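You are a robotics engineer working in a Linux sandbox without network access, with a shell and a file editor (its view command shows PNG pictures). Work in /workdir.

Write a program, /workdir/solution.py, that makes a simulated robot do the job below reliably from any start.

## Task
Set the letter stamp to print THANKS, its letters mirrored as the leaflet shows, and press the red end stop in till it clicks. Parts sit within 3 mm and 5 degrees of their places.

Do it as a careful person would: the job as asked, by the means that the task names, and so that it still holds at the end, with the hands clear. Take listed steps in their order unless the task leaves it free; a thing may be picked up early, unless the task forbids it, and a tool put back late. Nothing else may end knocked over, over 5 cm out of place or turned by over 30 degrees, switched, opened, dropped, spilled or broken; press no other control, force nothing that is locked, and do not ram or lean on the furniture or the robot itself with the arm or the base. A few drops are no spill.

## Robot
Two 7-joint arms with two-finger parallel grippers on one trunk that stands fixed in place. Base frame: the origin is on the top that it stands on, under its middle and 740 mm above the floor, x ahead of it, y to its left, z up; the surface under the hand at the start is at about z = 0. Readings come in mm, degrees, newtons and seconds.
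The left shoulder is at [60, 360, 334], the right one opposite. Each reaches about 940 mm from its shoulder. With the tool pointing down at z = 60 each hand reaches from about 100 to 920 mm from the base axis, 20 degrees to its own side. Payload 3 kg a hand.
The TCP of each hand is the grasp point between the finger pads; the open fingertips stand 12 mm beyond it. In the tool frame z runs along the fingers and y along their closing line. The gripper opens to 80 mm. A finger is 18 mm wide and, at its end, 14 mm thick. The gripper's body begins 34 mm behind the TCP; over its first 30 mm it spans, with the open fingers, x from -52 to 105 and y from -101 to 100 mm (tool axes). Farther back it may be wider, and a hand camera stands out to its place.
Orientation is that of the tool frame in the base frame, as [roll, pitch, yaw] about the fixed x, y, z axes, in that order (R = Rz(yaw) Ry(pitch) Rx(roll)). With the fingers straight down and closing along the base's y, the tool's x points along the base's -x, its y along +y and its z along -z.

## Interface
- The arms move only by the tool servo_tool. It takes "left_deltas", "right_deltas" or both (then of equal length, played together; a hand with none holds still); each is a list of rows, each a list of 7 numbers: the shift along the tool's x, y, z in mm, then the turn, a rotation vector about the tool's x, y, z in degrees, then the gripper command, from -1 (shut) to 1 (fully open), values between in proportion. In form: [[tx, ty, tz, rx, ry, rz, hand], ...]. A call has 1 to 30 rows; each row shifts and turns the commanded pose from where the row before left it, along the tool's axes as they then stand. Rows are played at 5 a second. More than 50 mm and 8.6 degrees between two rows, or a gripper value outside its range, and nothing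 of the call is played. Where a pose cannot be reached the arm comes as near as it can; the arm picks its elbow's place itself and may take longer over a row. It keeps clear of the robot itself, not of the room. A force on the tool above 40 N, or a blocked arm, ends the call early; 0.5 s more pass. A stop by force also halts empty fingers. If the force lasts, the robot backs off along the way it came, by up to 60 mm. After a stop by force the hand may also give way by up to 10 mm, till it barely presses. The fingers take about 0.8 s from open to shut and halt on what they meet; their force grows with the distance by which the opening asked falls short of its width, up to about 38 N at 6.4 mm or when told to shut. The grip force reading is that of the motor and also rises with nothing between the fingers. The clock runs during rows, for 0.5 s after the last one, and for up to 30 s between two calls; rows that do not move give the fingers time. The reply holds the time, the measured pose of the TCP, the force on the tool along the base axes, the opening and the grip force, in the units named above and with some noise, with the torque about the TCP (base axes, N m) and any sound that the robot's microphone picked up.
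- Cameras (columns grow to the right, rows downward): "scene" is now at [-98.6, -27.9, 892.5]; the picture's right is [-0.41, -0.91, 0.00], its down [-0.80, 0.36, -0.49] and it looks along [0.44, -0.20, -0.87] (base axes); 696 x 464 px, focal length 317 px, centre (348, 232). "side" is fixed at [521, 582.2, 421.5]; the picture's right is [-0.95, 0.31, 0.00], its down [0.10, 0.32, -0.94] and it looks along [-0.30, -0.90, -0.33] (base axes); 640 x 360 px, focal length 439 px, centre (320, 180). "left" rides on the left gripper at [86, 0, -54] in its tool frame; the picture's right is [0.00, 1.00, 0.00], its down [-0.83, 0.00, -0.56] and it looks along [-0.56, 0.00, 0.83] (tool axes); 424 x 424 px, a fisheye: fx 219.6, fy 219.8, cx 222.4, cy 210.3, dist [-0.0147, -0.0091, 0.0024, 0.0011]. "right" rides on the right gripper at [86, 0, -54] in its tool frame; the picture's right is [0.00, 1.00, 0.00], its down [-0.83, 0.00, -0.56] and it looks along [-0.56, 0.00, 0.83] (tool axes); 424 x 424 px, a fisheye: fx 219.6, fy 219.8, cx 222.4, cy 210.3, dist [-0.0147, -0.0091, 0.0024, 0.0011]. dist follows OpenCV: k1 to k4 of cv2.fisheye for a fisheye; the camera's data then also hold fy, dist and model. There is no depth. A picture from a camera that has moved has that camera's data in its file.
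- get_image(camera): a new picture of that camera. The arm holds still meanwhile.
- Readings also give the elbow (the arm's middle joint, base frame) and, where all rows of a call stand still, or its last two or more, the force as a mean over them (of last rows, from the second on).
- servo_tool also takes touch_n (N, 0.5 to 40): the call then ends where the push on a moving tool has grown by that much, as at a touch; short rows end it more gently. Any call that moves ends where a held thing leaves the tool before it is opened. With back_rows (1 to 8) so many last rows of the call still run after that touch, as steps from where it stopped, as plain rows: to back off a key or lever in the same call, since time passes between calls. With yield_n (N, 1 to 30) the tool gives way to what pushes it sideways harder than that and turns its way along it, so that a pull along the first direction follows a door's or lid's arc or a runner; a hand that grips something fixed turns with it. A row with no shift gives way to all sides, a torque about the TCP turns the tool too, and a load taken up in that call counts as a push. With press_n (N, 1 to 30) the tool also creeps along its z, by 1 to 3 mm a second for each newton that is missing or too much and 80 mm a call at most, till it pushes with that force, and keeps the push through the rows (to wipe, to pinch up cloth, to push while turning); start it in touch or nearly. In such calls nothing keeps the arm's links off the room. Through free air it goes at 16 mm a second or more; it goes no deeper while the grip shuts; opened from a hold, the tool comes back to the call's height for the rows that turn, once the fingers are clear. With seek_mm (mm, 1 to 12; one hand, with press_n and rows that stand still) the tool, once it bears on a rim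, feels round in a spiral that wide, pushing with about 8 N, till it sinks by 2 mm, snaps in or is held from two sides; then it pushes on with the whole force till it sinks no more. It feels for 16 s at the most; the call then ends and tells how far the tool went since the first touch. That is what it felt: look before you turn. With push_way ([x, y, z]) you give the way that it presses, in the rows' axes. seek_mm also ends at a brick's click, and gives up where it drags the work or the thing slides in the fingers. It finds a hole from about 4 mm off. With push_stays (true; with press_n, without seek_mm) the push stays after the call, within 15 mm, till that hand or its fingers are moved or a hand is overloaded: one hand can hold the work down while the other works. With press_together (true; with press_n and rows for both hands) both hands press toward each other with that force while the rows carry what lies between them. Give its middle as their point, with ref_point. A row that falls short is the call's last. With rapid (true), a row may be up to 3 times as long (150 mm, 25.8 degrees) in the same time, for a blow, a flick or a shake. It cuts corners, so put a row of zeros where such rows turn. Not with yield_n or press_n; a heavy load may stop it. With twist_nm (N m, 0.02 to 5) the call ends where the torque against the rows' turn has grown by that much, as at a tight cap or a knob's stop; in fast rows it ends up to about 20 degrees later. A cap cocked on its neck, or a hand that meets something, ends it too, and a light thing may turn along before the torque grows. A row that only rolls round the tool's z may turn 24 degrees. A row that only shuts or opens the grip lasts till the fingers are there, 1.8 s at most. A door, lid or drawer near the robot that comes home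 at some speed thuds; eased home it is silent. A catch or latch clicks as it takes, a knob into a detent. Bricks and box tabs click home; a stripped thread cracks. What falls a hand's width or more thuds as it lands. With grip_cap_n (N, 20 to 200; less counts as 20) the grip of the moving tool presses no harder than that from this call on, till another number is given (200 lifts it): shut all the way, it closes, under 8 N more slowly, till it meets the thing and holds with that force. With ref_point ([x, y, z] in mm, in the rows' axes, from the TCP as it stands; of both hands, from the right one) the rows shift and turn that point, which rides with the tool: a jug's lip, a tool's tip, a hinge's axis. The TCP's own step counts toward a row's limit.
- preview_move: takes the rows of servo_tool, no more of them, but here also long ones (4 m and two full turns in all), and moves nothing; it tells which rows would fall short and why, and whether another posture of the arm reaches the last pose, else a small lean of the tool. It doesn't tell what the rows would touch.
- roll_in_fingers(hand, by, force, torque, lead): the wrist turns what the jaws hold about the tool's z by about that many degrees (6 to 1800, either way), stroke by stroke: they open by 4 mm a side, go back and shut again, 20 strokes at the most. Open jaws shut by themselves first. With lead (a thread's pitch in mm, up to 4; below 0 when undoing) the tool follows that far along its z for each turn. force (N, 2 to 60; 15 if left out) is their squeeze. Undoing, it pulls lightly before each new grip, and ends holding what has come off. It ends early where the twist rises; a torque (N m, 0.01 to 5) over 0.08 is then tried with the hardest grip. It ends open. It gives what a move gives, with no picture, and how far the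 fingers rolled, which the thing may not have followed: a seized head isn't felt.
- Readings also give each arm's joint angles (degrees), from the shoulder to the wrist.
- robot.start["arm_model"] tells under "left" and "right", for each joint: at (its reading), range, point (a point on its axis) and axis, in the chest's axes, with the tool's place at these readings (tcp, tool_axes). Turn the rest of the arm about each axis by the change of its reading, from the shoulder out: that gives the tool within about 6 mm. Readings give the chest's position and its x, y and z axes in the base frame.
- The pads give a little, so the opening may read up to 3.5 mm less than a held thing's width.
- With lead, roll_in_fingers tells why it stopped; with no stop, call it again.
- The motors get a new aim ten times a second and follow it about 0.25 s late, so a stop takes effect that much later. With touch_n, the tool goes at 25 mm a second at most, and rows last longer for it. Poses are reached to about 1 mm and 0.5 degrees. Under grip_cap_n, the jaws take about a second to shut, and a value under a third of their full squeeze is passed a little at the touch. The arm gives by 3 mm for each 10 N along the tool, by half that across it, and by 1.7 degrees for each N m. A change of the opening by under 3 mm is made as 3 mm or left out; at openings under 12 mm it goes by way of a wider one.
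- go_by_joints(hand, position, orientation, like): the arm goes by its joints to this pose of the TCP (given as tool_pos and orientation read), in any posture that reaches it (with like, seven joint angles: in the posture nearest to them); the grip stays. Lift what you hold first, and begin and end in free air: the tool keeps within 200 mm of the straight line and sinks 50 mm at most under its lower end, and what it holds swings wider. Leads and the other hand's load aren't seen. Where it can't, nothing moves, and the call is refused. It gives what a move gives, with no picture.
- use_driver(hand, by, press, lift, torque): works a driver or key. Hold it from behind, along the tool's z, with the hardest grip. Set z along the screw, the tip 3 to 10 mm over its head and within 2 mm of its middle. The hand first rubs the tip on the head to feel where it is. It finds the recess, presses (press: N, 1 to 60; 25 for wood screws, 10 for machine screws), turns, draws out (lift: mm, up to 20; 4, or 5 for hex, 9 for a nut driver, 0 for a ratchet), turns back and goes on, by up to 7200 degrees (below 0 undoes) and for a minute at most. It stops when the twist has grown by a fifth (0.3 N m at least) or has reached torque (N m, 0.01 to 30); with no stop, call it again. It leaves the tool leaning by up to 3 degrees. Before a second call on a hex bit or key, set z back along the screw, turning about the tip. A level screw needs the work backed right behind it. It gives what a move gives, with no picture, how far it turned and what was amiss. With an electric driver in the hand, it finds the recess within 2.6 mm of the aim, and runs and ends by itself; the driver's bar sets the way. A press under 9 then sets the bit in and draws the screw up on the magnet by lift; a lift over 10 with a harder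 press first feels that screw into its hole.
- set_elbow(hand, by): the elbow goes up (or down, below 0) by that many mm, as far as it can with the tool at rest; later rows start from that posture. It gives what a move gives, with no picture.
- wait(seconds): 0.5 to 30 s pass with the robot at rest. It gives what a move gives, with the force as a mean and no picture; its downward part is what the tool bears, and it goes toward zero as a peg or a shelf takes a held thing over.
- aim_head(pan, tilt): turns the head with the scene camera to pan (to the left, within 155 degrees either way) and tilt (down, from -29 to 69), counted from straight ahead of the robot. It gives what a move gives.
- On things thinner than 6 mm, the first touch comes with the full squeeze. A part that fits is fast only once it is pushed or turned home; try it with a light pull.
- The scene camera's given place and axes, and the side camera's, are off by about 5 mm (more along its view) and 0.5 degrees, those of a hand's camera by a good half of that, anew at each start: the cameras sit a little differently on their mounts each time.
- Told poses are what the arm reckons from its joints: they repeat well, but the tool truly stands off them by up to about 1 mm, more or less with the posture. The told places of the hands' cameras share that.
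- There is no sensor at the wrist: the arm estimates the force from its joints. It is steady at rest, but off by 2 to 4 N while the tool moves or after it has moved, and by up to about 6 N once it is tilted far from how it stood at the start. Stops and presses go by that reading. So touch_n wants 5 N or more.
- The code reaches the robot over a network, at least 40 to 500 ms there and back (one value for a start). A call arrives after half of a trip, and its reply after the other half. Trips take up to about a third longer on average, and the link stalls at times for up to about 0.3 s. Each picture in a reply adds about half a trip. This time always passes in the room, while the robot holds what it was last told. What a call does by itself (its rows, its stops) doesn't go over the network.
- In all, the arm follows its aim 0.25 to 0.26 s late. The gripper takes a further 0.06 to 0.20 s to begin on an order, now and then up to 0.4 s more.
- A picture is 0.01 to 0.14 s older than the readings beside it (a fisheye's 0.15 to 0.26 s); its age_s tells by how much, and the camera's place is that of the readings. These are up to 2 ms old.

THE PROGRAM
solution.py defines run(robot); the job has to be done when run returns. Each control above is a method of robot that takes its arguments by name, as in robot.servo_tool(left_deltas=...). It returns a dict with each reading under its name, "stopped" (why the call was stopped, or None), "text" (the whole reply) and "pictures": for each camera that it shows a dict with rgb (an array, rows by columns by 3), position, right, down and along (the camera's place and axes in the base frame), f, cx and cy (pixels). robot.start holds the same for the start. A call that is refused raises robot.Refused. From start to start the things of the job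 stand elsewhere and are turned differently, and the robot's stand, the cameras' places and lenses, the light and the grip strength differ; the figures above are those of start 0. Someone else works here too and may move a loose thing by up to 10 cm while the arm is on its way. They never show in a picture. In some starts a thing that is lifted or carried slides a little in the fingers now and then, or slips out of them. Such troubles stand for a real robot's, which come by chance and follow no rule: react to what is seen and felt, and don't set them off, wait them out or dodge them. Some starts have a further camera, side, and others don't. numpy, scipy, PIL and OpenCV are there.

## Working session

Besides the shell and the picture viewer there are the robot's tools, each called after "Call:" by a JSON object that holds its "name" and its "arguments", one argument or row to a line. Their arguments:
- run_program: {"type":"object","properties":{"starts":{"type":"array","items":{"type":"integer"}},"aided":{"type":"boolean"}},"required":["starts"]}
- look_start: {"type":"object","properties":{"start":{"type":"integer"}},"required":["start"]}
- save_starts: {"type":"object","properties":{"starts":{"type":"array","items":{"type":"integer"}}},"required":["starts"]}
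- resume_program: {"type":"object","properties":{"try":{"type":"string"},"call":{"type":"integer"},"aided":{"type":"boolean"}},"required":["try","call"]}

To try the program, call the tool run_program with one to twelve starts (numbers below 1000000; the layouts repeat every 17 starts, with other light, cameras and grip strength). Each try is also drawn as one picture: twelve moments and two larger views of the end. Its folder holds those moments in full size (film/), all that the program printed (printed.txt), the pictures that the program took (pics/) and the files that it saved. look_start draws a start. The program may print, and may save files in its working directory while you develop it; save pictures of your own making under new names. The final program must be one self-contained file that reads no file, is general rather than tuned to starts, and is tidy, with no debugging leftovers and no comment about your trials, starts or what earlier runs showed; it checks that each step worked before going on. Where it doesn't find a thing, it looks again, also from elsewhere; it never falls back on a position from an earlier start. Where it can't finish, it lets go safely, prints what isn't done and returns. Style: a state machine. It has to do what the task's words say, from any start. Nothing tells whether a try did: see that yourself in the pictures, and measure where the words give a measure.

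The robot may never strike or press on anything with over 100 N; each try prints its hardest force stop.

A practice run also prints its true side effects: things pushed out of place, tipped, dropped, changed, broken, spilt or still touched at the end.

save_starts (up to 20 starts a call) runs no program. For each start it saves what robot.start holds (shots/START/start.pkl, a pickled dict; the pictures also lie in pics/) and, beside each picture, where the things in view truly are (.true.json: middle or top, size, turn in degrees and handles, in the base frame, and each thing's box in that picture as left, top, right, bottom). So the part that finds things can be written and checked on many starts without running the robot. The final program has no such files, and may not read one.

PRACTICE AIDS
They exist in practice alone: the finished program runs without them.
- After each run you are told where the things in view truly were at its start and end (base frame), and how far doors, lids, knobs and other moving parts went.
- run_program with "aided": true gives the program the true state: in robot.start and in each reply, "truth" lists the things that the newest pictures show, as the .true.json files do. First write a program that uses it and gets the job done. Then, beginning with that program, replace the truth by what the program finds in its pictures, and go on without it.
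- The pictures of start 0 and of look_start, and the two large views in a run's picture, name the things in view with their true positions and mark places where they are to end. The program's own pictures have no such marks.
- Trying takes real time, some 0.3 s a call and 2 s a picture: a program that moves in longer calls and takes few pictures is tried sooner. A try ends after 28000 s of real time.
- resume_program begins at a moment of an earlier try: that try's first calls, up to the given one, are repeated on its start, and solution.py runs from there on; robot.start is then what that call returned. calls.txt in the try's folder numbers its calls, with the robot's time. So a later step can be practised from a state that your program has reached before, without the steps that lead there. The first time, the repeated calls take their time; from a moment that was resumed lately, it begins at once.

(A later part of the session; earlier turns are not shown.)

View /workdir/runs/006_start9/film.png

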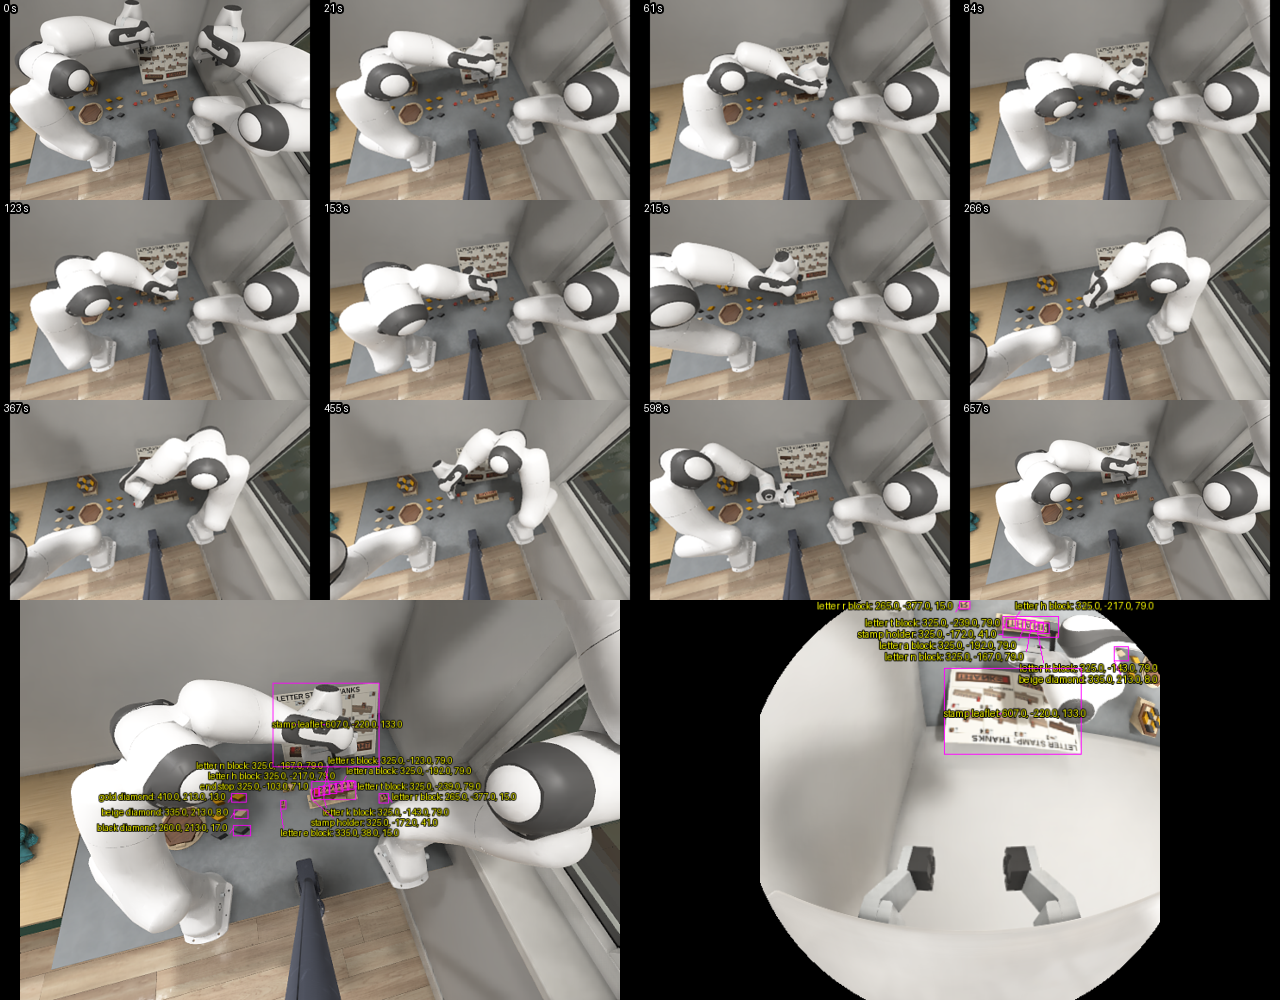

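```bash
cd /workdir; wc -l runs/006_start9/trace.txt; sed -n '/^SURVEY/,$p' runs/006_start9/trace.txt | head -85 | cut -c1-230
```

```text
670 runs/006_start9/trace.txt
SURVEY cpu2
   #12 t15 l [363.8  27.2 215.4] rel[-200.1   39.7  215.4] h180 gap80.0 F[-1.8  0.1  1.1]  
   #13 t16 l [363.7  26.9 215.4] rel[-199.8   39.6  215.4] h180 gap80.0 F[-1.7  0.   1.1]  
   look 2 (call 14)
   #15 t20 l [ 363.5 -173.1  215.4] rel[  0.2  39.7 215.4] h180 gap80.0 F[-2.7  0.3  0.8]  
   #16 t21 l [ 363.6 -172.8  215.5] rel[ -0.1  39.8 215.5] h180 gap80.0 F[-2.6  0.3  0.8]  
   look 3 (call 17)
   #18 t25 l [ 353.  -338.6  215.2] rel[165.7  29.5 215.2] h-150 gap80.0 F[-2.3  0.4  1. ]  
   #19 t26 l [ 353.3 -338.4  215.4] rel[165.5  29.8 215.4] h-150 gap80.0 F[-2.3  0.   0.8]  
   look 4 (call 20)
  known {'T': (236.0, -247.0, 12.0, 170), 'H': (161.0, -186.0, 12.0, 50), 'A': (441.0, -197.0, 12.0, -148), 'N': (438.0, 53.0, 12.0, 161), 'K': (228.0, -136.0, 12.0, -146), 'S': (334.0, -31.0, 12.0, -151), 'E': (334.0, 37.0, 12.0,
CHOOSE cpu6
  plan T left slot tilt 0 [ 235.9 -247.1   12. ] 170 -> [ 323.7 -237.8   89. ]
APPROACH cpu6
   #21 t28 l [ 353.3 -338.4  215.3] rel[165.5  29.8 215.3] h-150 gap36.8 F[-2.2  0.   0.7]  
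   #22 t31 l [ 237.2 -247.2  124.8] rel[ 74.5 -86.5 124.8] h170 gap36.8 F[-1.5 -0.5  0.5]  
   #23 t32 l [ 236.9 -247.   124.6] rel[ 74.3 -86.8 124.6] h170 gap36.8 F[-0.7 -0.7  1. ]  
   look 5 (call 24)
GRIP cpu7
   #25 t34 l [ 237.1 -246.6   70. ] rel[ 73.9 -86.6  70. ] h170 gap36.8 F[-2.1  0.7  0.2]  
   #26 t37 l [ 236.7 -246.6   24.9] rel[ 73.9 -87.   24.9] h170 gap36.8 F[-2.1  0.7  1.5]  
   #27 t38 l [ 236.7 -246.6   25. ] rel[ 73.9 -87.   25. ] h170 gap25.3 F[-2.   0.6  1.6]  
   #28 t40 l [ 237.3 -246.   124.8] rel[ 73.3 -86.4 124.8] h170 gap25.3 F[-1.   0.5  0.4]  
CARRY cpu7
   #29 t44 l [ 280.3 -244.2  129.4] rel[ 71.4 -43.4 129.4] h40 gap25.3 F[-3.2  0.9  1.3]  
   #30 t49 l [ 323.6 -237.3  134.3] rel[ 64.5  -0.1 134.3] h-90 gap25.3 F[-2.1  1.9 -1. ]  
SEAT cpu7
   #31 t50 l [ 323.5 -237.3  134.2] rel[ 64.5  -0.2 134.2] h-90 gap25.3 F[-1.9  1.6 -0.8]  
   look 6 (call 32)
    refine T 0.73->0.89
    refine T 0.90->0.89
    refine T 0.90->0.89
  hold change [-0.7  0.  -4. ][ 0.  -0.2 -0. ]
  holder [ 325.  -173.7   -0.1] -90.08 share 1.00
   #33 t51 l [ 324.8 -236.6  129.5] rel[ 62.9  -0.1 129.5] h-90 gap25.3 F[-2.4  0.  -0.5]  
   #34 t53 l [ 324.7 -236.   107.2] rel[ 62.3  -0.2 107.2] h-90 gap25.3 F[-0.6 -0.2 -0.4]  
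   #35 t56 l [ 324.8 -237.4   93.3] rel[63.7 -0.1 93.3] h-90 gap25.3 F[-1.4  1.   0.7]  
   #36 t57 l [ 325.5 -239.3   93.3] rel[65.6  0.6 93.3] h-90 gap25.3 F[-1.   6.   2.5]  
   #37 t59 l [ 325.2 -239.3   93.1] rel[65.6  0.3 93.1] h-90 gap37.3 F[-1.2  0.4  0.5]  
   #38 t60 l [ 324.7 -240.7  138.1] rel[ 67.   -0.2 138.1] h-90 gap37.3 F[-2.1  1.6 -0.4]  
CHECK_ROW cpu7
   #39 t61 l [ 324.6 -240.9  137.8] rel[ 67.2  -0.3 137.8] h-90 gap37.3 F[-2.1  1.5 -0.4]  
   look 7 (call 40)
  holder [ 325.2 -174.3   -0. ] -90.06 share 0.97
    refine T 0.96->0.96
  row [('T', '[-0.2  0.  -0.7][-0.4 -3.  -0.1]')]
CHOOSE cpu7
  plan H left slot tilt 0 [ 161.2 -184.5   12. ] 50 -> [ 325.2 -218.3   89. ]
APPROACH cpu8
   #41 t64 l [ 324.6 -240.9  137.9] rel[ 66.6  -0.5 137.9] h-90 gap37.3 F[-2.   1.5 -0.4]  
   #42 t67 l [ 279.2 -175.8  154.1] rel[  1.6 -46.  154.1] h-21 gap37.3 F[-1.5 -0.7 -1. ]  
   #43 t69 l [ 161.3 -184.6  124.8] rel[  10.5 -163.9  124.8] h50 gap37.3 F[-2.3 -0.3 -0.6]  
   #44 t70 l [ 161.3 -184.5  124.8] rel[  10.4 -163.9  124.8] h50 gap37.3 F[-2.3 -0.4 -0.6]  
   look 8 (call 45)
GRIP cpu9
   #46 t73 l [ 161.6 -183.8   70.1] rel[   9.7 -163.6   70.1] h51 gap37.3 F[-1.1 -0.6  1.3]  
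   #47 t75 l [ 160.7 -183.7   24.8] rel[   9.6 -164.5   24.8] h51 gap37.3 F[-2.1 -0.1  1. ]  
   #48 t76 l [ 160.6 -183.8   24.9] rel[   9.7 -164.6   24.9] h51 gap25.3 F[-2.2  0.   1.2]  
   #49 t79 l [ 161.6 -183.8  125. ] rel[   9.7 -163.6  125. ] h51 gap25.3 F[-3.5  0.5 -1.2]  
CARRY cpu9
   #50 t81 l [ 274.3 -238.9  261. ] rel[ 64.7 -50.8 261. ] h75 gap25.3 F[-3.1  0.2  1.6]  
   #51 t83 l [ 325.5 -218.8  134.2] rel[ 44.5   0.3 134.2] h90 gap25.3 F[-3.6  1.8  0.8]  
SEAT cpu9
   #52 t84 l [ 325.4 -218.8  134.2] rel[ 44.5   0.2 134.2] h90 gap25.3 F[-3.7  1.8  0.7]  
   look 9 (call 53)
    refine H 0.86->0.82
    refine H 0.87->0.83
    refine H 0.79->-0.13
  hold change [-2.4 -0.1 -2.4][ 0.1 -0.8 -0.1]
  holder [ 325.  -174.3    0.3] -90.04 share 0.89
   #54 t91 l [ 325.1 -218.2  128.5] rel[ 43.9   0.1 128.5] h-90 gap25.3 F[-1.6 -0.9 -1.2]  
   #55 t93 l [ 324.7 -218.1  106. ] rel[ 43.8  -0.3 106. ] h-90 gap25.3 F[-1.7  0.7  0.4]  
   #56 t96 l [ 325.1 -216.6   91.5] rel[42.3  0.1 91.5] h-90 gap25.3 F[-1.2  0.9  0.5]  
   #57 t98 l [ 325.3 -218.8   91. ] rel[44.5  0.3 91. ] h-90 gap25.3 F[-0.8  3.3 -1. ]  
   #58 t99 l [ 324.8 -220.    92.2] rel[45.7 -0.2 92.2] h-90 gap37.3 F[-1.9  0.6 -0.1]  
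   #59 t100 l [ 324.7 -219.8  136.3] rel[ 45.5  -0.3 136.3] h-90 gap37.3 F[-1.8  2.3  1.3]  
CHECK_ROW cpu9
   #60 t101 l [ 324.7 -220.   136.2] rel[ 45.7  -0.3 136.2] h-90 gap37.3 F[-1.8  2.2  1.2]  
   look 10 (call 61)
  holder [ 325.  -174.4    0.1] -90.10 share 0.97
    refine H 0.93->0.92
  row [('H', '[-1.6 -0.1 -0.8][ 0.  -0.8 -0.2]')]
CHOOSE cpu9
  plan A left slot tilt 0 [ 441.2 -196.6   12. ] -148 -> [ 325.  -193.4   89. ]
APPROACH cpu9
```

```bash
cd /workdir; grep -E "hold change|row \[|plan |SETBACK|REFUSED|heard" runs/006_start9/trace.txt | cut -c1-170 | uniq -c | head -70
```

```text
      1   plan T left slot tilt 0 [ 235.9 -247.1   12. ] 170 -> [ 323.7 -237.8   89. ]
      1   hold change [-0.7  0.  -4. ][ 0.  -0.2 -0. ]
      1   row [('T', '[-0.2  0.  -0.7][-0.4 -3.  -0.1]')]
      1   plan H left slot tilt 0 [ 161.2 -184.5   12. ] 50 -> [ 325.2 -218.3   89. ]
      1   hold change [-2.4 -0.1 -2.4][ 0.1 -0.8 -0.1]
      1   row [('H', '[-1.6 -0.1 -0.8][ 0.  -0.8 -0.2]')]
      1   plan A left slot tilt 0 [ 441.2 -196.6   12. ] -148 -> [ 325.  -193.4   89. ]
      1   hold change [ 0.6 -0.  -0.3][-0.   1.2  0. ]
      1   row [('A', '[ 0.8  0.1 -0.2][-0.3 -0.4  0.2]')]
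      1   plan N left slot tilt 24 [437.7  53.2  12. ] 161 -> [ 324.8 -163.1   91.6]
      1   hold change [-1.3  0.1 -3.3][0.4 2.5 0.1]
      1   row [('N', '[ 0.5 -0.1 -1.4][ 0.1 -1.7  0.2]')]
      1   plan K left slot tilt 12 [ 228.  -134.4   12. ] -146 -> [ 325.5 -142.4   90.6]
      1   hold change [ 0.7 -0.1 -0.4][-0.2  1.   0.1]
      1   row [('K', '[ 1.4 -0.5 -0.7][-0.2  0.4  0.1]')]
      1   plan S left slot tilt -12 [334.8 -30.   12. ] -152 -> [ 325.1 -117.7   90.6]
      1   hold change [ 0.3  0.  -2.6][ 0.1  1.9 -0.1]
      1   row [('S', '[ 0.2 -0.3 -0.3][-0.3 -0.2 -0.1]')]
      1   plan end stop right slot tilt -18 [331.1  88.6   8. ] -96 -> [324.5 -95.4  84.2]
      1   plan end stop right stage tilt -32 [331.   84.9  12. ] 83 -> [225.7  10.1  19.8]
      1   plan end stop right slot tilt -18 [330.5  89.2   8. ] -95 -> [324.5 -95.4  84.2]
      1   plan end stop right stage tilt -32 [330.7  84.8  12. ] 83 -> [225.7  10.1  19.8]
      1   plan end stop right slot tilt -18 [330.8  89.3   8. ] -95 -> [324.5 -95.4  84.2]
      1   plan end stop right stage tilt -32 [330.4  84.7  12. ] 85 -> [225.7  10.1  19.8]
      1   plan end stop right slot tilt -18 [330.8  89.4   8. ] -94 -> [324.5 -95.4  84.2]
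      1   plan end stop right stage tilt -32 [330.6  84.9  12. ] 85 -> [225.7  10.1  19.8]
      1   plan end stop right slot tilt -18 [330.5  89.1   8. ] -95 -> [324.5 -95.4  84.2]
      1   plan end stop right stage tilt -32 [330.4  84.9  12. ] 85 -> [225.7  10.1  19.8]
      1   plan end stop right slot tilt -18 [330.7  89.7   8. ] -95 -> [324.5 -95.4  84.2]
      1   plan end stop right stage tilt -32 [329.7  85.1  12. ] 85 -> [225.7  10.1  19.8]
      1   plan end stop right slot tilt -18 [330.7  89.6   8. ] -96 -> [324.5 -95.4  84.2]
      1   plan end stop right stage tilt -32 [330.5  85.3  12. ] 82 -> [225.7  10.1  19.8]
      1   plan end stop right slot tilt -18 [330.6  89.3   8. ] -95 -> [324.5 -95.4  84.2]
      1   plan end stop right stage tilt -32 [330.2  85.2  12. ] 85 -> [225.7  10.1  19.8]
      1   plan end stop right slot tilt -18 [330.8  89.4   8. ] -95 -> [324.5 -95.4  84.2]
      1   plan end stop right stage tilt -32 [330.4  85.3  12. ] 85 -> [225.7  10.1  19.8]
      1   plan end stop right slot tilt -18 [330.4  89.3   8. ] -95 -> [324.5 -95.4  84.2]
      1   plan end stop right stage tilt -32 [330.4  85.1  12. ] 83 -> [225.7  10.1  19.8]
      1   plan end stop right slot tilt -18 [330.7  89.5   8. ] -95 -> [324.5 -95.4  84.2]
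      1   plan end stop right stage tilt -32 [329.9  84.9  12. ] 87 -> [225.7  10.1  19.8]
      1   plan end stop right slot tilt -18 [330.8  89.4   8. ] -96 -> [324.5 -95.4  84.2]
      1   plan end stop right stage tilt -32 [330.   85.3  12. ] 87 -> [225.7  10.1  19.8]
      1   plan end stop right slot tilt -18 [330.6  89.2   8. ] -95 -> [324.5 -95.4  84.2]
      1   plan end stop right stage tilt -32 [330.7  84.9  12. ] 84 -> [225.7  10.1  19.8]
      1   plan end stop right slot tilt -18 [330.6  89.3   8. ] -95 -> [324.5 -95.4  84.2]
      1   SETBACK the fingers missed the end stop
      1   plan end stop right slot tilt -18 [330.7  88.6   8. ] -95 -> [324.5 -95.4  84.2]
      1   plan end stop right slot tilt -18 [406.9  53.6   8. ] -99 -> [324.5 -95.4  84.2]
      1   plan end stop right stage tilt 48 [406.6  49.3  12. ] 82 -> [ 201.3 -114.2   20.2]
      1   plan end stop right slot tilt -18 [406.1  53.1   8. ] -97 -> [324.5 -95.4  84.2]
      1   plan end stop right stage tilt 48 [407.3  49.3  12. ] 81 -> [ 201.3 -114.2   20.2]
      1   plan end stop right slot tilt -18 [406.3  53.    8. ] -96 -> [324.5 -95.4  84.2]
      1   plan end stop right stage tilt 48 [407.2  49.8  12. ] 79 -> [ 201.3 -114.2   20.2]
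      1   plan end stop right slot tilt -18 [406.3  53.3   8. ] -97 -> [324.5 -95.4  84.2]
      1   plan end stop right stage tilt -32 [406.2  50.2  12. ] 88 -> [ 201.1 -114.3   19.8]
      1   plan end stop right slot tilt -18 [407.2  52.6   8. ] -97 -> [324.5 -95.4  84.2]
      1   SETBACK the right arm was stopped: stopped in row 7 (right hand): the held thing left the tool; the commanded pose is now the measured one
      1   plan end stop right stage tilt 48 [402.3  40.9  12. ] 97 -> [ 201.3 -114.2   20.2]
      1    REFUSED go_by_joints it found no way there; nothing moved
      1   plan end stop left slot tilt -10 [ 203.9 -112.7    8. ] -70 -> [324.5 -96.2  83.7]
      1   hold change [-0.6 -0.4 -2.2][-0.1  1.2 -0.1]
      1   SETBACK the left arm was stopped: stopped in row 16 (left hand): the arm was blocked; the commanded pose is now the measured one
      1   SETBACK the left arm was stopped: stopped (left hand): the force on the tool passed its limit at 66 N (the readings are from after the stop); the commanded pose is now 
      1   plan end stop left slot tilt -10 [ 203.1 -114.2    8. ] 31 -> [324.8 -96.8  83.7]
      1   hold change [ 0.3 -0.1 -0.5][-0.1 -0.8  0.2]
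      1   hold change [-0.1 -0.2  0.3][ 0.  -1.8  0.1]
      1   row [('end stop', '[-1.4 -0.3  6.5][-0.5  2.6  0.2]')]
      1    #401 t647 l [ 325.2 -100.6  100. ] rel[-71.9   0.5 100. ] h90 gap0.0 F[-5.8  8.7 20.6] heard: snap 
      1   row [('T', '[ 1.6  0.4 -0.7][-0.4 -3.  -0.2]'), ('H', '[ 0.2  0.1 -0.8][ 0.  -0.8 -0.4]'), ('A', '[ 0.4  0.1 -0.2][-0.3 -0.4  0.2]'), ('N', '[ 1.   0.7 -1.4][ 0.1 -1.7 
```

```bash
cd /workdir; tail -95 runs/006_start9/trace.txt | cut -c1-150
```

```text
   #347 t550 l [ 325.1 -102.4  125.9] rel[-69.8   0.3 125.9] h-179 gap25.3 F[-3.8  1.5  0.6]  STOP stopped in row 16 (left hand): the arm was blocked;
  SETBACK the left arm was stopped: stopped in row 16 (left hand): the arm was blocked; the commanded pose is now the measured one
RECOVER cpu54
   #348 t553 l [ 266.6 -109.    96.3] rel[-63.6 -58.3  96.3] h106 gap25.3 F[-1.   0.4  3.3]  
   #349 t554 l [254.2 -99.2  98.1] rel[-73.5 -70.6  98.1] h86 gap25.3 F[-3.9  0.   0.8]  STOP stopped (left hand): the force on the tool passed its li
  SETBACK the left arm was stopped: stopped (left hand): the force on the tool passed its limit at 66 N (the readings are from after the stop); the co
RECOVER cpu54
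   #350 t556 l [ 212.1 -108.7  115.8] rel[ -64.2 -112.8  115.8] h30 gap25.3 F[-2.  -0.5  0.5]  
   #351 t561 l [ 212.8 -107.9   16.5] rel[ -65.  -112.1   16.5] h30 gap25.3 F[-4.3  1.5  3. ]  
   #352 t562 l [ 212.6 -108.7   15.7] rel[ -64.2 -112.3   15.7] h30 gap45.3 F[-3.   0.3  0.1]  
   #353 t568 l [ 212.  -108.4  130.3] rel[ -64.5 -112.9  130.3] h30 gap45.3 F[-2.3  1.4 -0.2]  
CHOOSE cpu54
SEARCH cpu54
   #354 t572 l [323.6 -99.4 175.2] rel[-72.8  -1.2 175.2] h180 gap45.3 F[-1.8  0.6  0.1]  
   #355 t573 l [323.3 -99.5 175.2] rel[-72.7  -1.5 175.2] h180 gap45.3 F[-1.7  0.7  0.1]  
   look 64 (call 356)
  known {'T': (325.0, -240.0, 75.0, -90), 'H': (325.0, -217.0, 75.0, -90), 'A': (325.0, -192.0, 76.0, -90), 'N': (325.0, -167.0, 75.0, -90), 'K': (325
CHOOSE cpu55
  plan end stop left slot tilt -10 [ 203.1 -114.2    8. ] 31 -> [324.8 -96.8  83.7]
APPROACH cpu56
   #357 t576 l [323.3 -99.5 175.2] rel[-72.7  -1.5 175.2] h180 gap37.3 F[-1.7  0.7  0.1]  
   #358 t580 l [ 209.7 -110.3  115.4] rel[ -62.6 -115.2  115.4] h31 gap37.3 F[-2.   1.   0.9]  
   #359 t581 l [ 209.9 -110.3  115.5] rel[ -62.6 -115.   115.5] h31 gap37.3 F[-2.1  1.4  0.8]  
   look 65 (call 360)
GRIP cpu56
   #361 t583 l [ 209.8 -108.9   60.2] rel[ -64.  -115.1   60.2] h31 gap37.3 F[-2.3  1.1  0.9]  
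   #362 t586 l [ 210.5 -109.4   16.3] rel[ -63.5 -114.4   16.3] h31 gap37.3 F[-0.5  1.   0.6]  
   #363 t587 l [ 210.6 -109.3   16.1] rel[ -63.6 -114.3   16.1] h31 gap25.3 F[-0.5  1.1  0.6]  
   #364 t590 l [ 210.5 -110.   115.6] rel[ -62.9 -114.4  115.6] h31 gap25.3 F[-1.4  0.8 -0.1]  
CARRY cpu56
   #365 t593 l [263.3 -85.7 158.2] rel[-86.9 -61.4 158.2] h158 gap25.3 F[-3.9  1.7 -0.4]  
   #366 t596 l [325.3 -97.3 129. ] rel[-74.9   0.5 129. ] h-90 gap25.3 F[-4.3  2.5  0.5]  
SEAT cpu56
   #367 t596 l [325.1 -97.2 129. ] rel[-75.    0.3 129. ] h-90 gap25.3 F[-4.4  2.4  0.7]  
   look 66 (call 368)
    refine end stop 0.99->0.99
    refine end stop 0.99->0.98
    refine end stop 0.99->0.98
  hold change [ 0.3 -0.1 -0.5][-0.1 -0.8  0.2]
  holder [ 324.4 -172.2    0.1] -89.70 share 0.40
   #369 t598 l [325.1 -93.2 120.6] rel[-79.    0.3 120.6] h-89 gap25.3 F[-3.2  2.3  0.7]  
   #370 t600 l [326.4 -94.   99.5] rel[-78.2   1.6  99.5] h-89 gap25.3 F[-0.6  0.9  5.6]  
   #371 t602 l [326.  -94.9  98.8] rel[-77.3   1.2  98.8] h-89 gap25.3 F[2.7 4.7 8.8]  
   #372 t603 l [328.  -94.7  98.3] rel[-77.5   3.2  98.3] h-88 gap25.3 F[-1.7  3.4  1.9]  STOP stopped in row 5 (left hand): the force on the tool cha
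   #373 t605 l [326.9 -94.6 128.4] rel[-77.6   2.1 128.4] h-88 gap25.3 F[-4.   1.8 -0.4]  
   #374 t606 l [326.8 -94.6 128.3] rel[-77.6   2.  128.3] h-88 gap25.3 F[-4.   1.8 -0.4]  
   look 67 (call 375)
    refine end stop 0.98->0.98
    refine end stop 0.98->0.98
    refine end stop 0.98->0.96
  hold change [-0.1 -0.2  0.3][ 0.  -1.8  0.1]
  holder [ 327.2 -172.2   -0. ] -89.24 share 0.41
   #376 t608 l [328.2 -92.7 120.8] rel[-79.5   3.4 120.8] h-88 gap25.3 F[-3.6  2.5  0.3]  
   #377 t610 l [328.6 -92.6  97.9] rel[-79.6   3.8  97.9] h-88 gap25.3 F[-2.7  1.3  1.7]  
   #378 t612 l [325.2 -96.3  98.5] rel[-75.9   0.4  98.5] h-88 gap25.3 F[-3.9  2.7 -0.1]  
   #379 t614 l [325.1 -96.6  92.2] rel[-75.6   0.3  92.2] h-88 gap25.3 F[-5.3  4.9 10.2]  
   #380 t616 l [325.  -96.7  92.1] rel[-75.5   0.2  92.1] h-88 gap37.5 F[-3.9  3.7  0. ]  
   #381 t617 l [325.4 -96.3 135.1] rel[-75.9   0.6 135.1] h-88 gap37.5 F[-3.1  4.  -2.1]  
CHECK_ROW cpu56
   #382 t618 l [325.2 -96.4 134.8] rel[-75.8   0.4 134.8] h-88 gap37.5 F[-3.1  4.  -2.1]  
   look 68 (call 383)
  holder [ 325.3 -172.7    0.2] -89.79 share 0.93
    refine end stop 0.86->0.80
  row [('end stop', '[-1.4 -0.3  6.5][-0.5  2.6  0.2]')]
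CHOOSE cpu56
PRESS cpu56
   #384 t620 l [325.2 -96.4 134.8] rel[-76.3   0.2 134.8] h-88 gap0.0 F[-3.1  4.1 -2.1]  
   #385 t623 l [310.7 -90.8 188.6] rel[-82.  -14.3 188.6] h143 gap0.0 F[-3.5  1.9  0.4]  
   #386 t625 l [ 325.  -101.   140.2] rel[-71.7  -0.  140.2] h90 gap0.0 F[-1.9 -0.5  0.7]  
   #387 t626 l [ 325.  -100.9  140.4] rel[-71.8  -0.  140.4] h90 gap0.0 F[-1.9 -0.5  0.8]  
   #388 t627 l [ 325.  -100.9  140.3] rel[-71.8  -0.  140.3] h90 gap0.0 F[-1.8 -0.4  0.7]  
   look 69 (call 389)
  holder [ 324.7 -172.5    0. ] -89.94 share 0.86
   #390 t629 l [ 324.9 -101.   115.4] rel[-71.5   0.2 115.4] h90 gap0.0 F[-2.3 -0.1  1.2]  
   #391 t631 l [ 324.8 -101.1  112.5] rel[-71.4   0.1 112.5] h90 gap0.0 F[-1.7 -0.5  0.7]  
   #392 t633 l [ 324.9 -100.3  109.8] rel[-72.2   0.2 109.8] h90 gap0.0 F[-1.2  0.4  1.5]  
   #393 t634 l [ 325.1 -100.3  108.3] rel[-72.2   0.4 108.3] h90 gap0.0 F[-1.7  0.2  2.4]  
   #394 t636 l [ 325.2 -100.2  106.3] rel[-72.3   0.5 106.3] h90 gap0.0 F[-0.1  0.7  0.7]  
   #395 t637 l [ 324.9 -100.4  104.7] rel[-72.1   0.2 104.7] h90 gap0.0 F[-0.7  0.6  2.2]  
   #396 t639 l [ 324.9 -100.4  102.3] rel[-72.1   0.2 102.3] h90 gap0.0 F[-1.1  0.2  1.7]  
   #397 t641 l [ 324.7 -100.8  101.3] rel[-71.7   0.  101.3] h90 gap0.0 F[-2.3  0.3  4.4]  
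   #398 t642 l [ 324.8 -100.9  101.2] rel[-71.6   0.1 101.2] h90 gap0.0 F[-3.2  2.1  9.2]  
   #399 t644 l [ 325.  -101.1  101.1] rel[-71.4   0.3 101.1] h90 gap0.0 F[-4.1  3.9 14. ]  
   #400 t645 l [ 325.1 -101.3  101.1] rel[-71.2   0.4 101.1] h90 gap0.0 F[-5.1  5.7 18.7]  
   #401 t647 l [ 325.2 -100.6  100. ] rel[-71.9   0.5 100. ] h90 gap0.0 F[-5.8  8.7 20.6] heard: snap 
   #402 t648 l [ 325.4 -100.5  100. ] rel[-72.    0.7 100. ] h90 gap0.0 F[-6.5  9.8 25.6]  
   #403 t651 l [ 325.2 -100.4  139.8] rel[-72.1   0.5 139.8] h90 gap0.0 F[-3.3  0.5  0.3]  
INSPECT cpu57
   #404 t652 l [ 325.1 -100.5  139.8] rel[-72.    0.4 139.8] h90 gap0.0 F[-3.4  0.4  0.3]  
   look 70 (call 405)
   #406 t655 l [ 393.6 -172.   155.5] rel[ -0.5  68.9 155.5] h-180 gap0.0 F[-2.8  1.2  1.6]  
   #407 t656 l [ 393.6 -172.   155.7] rel[ -0.5  68.9 155.7] h-180 gap0.0 F[-2.8  1.1  1.7]  
   look 71 (call 408)
  row [('T', '[ 1.6  0.4 -0.7][-0.4 -3.  -0.2]'), ('H', '[ 0.2  0.1 -0.8][ 0.  -0.8 -0.4]'), ('A', '[ 0.4  0.1 -0.2][-0.3 -0.4  0.2]'), ('N', '[ 1.   
WITHDRAW cpu57
```

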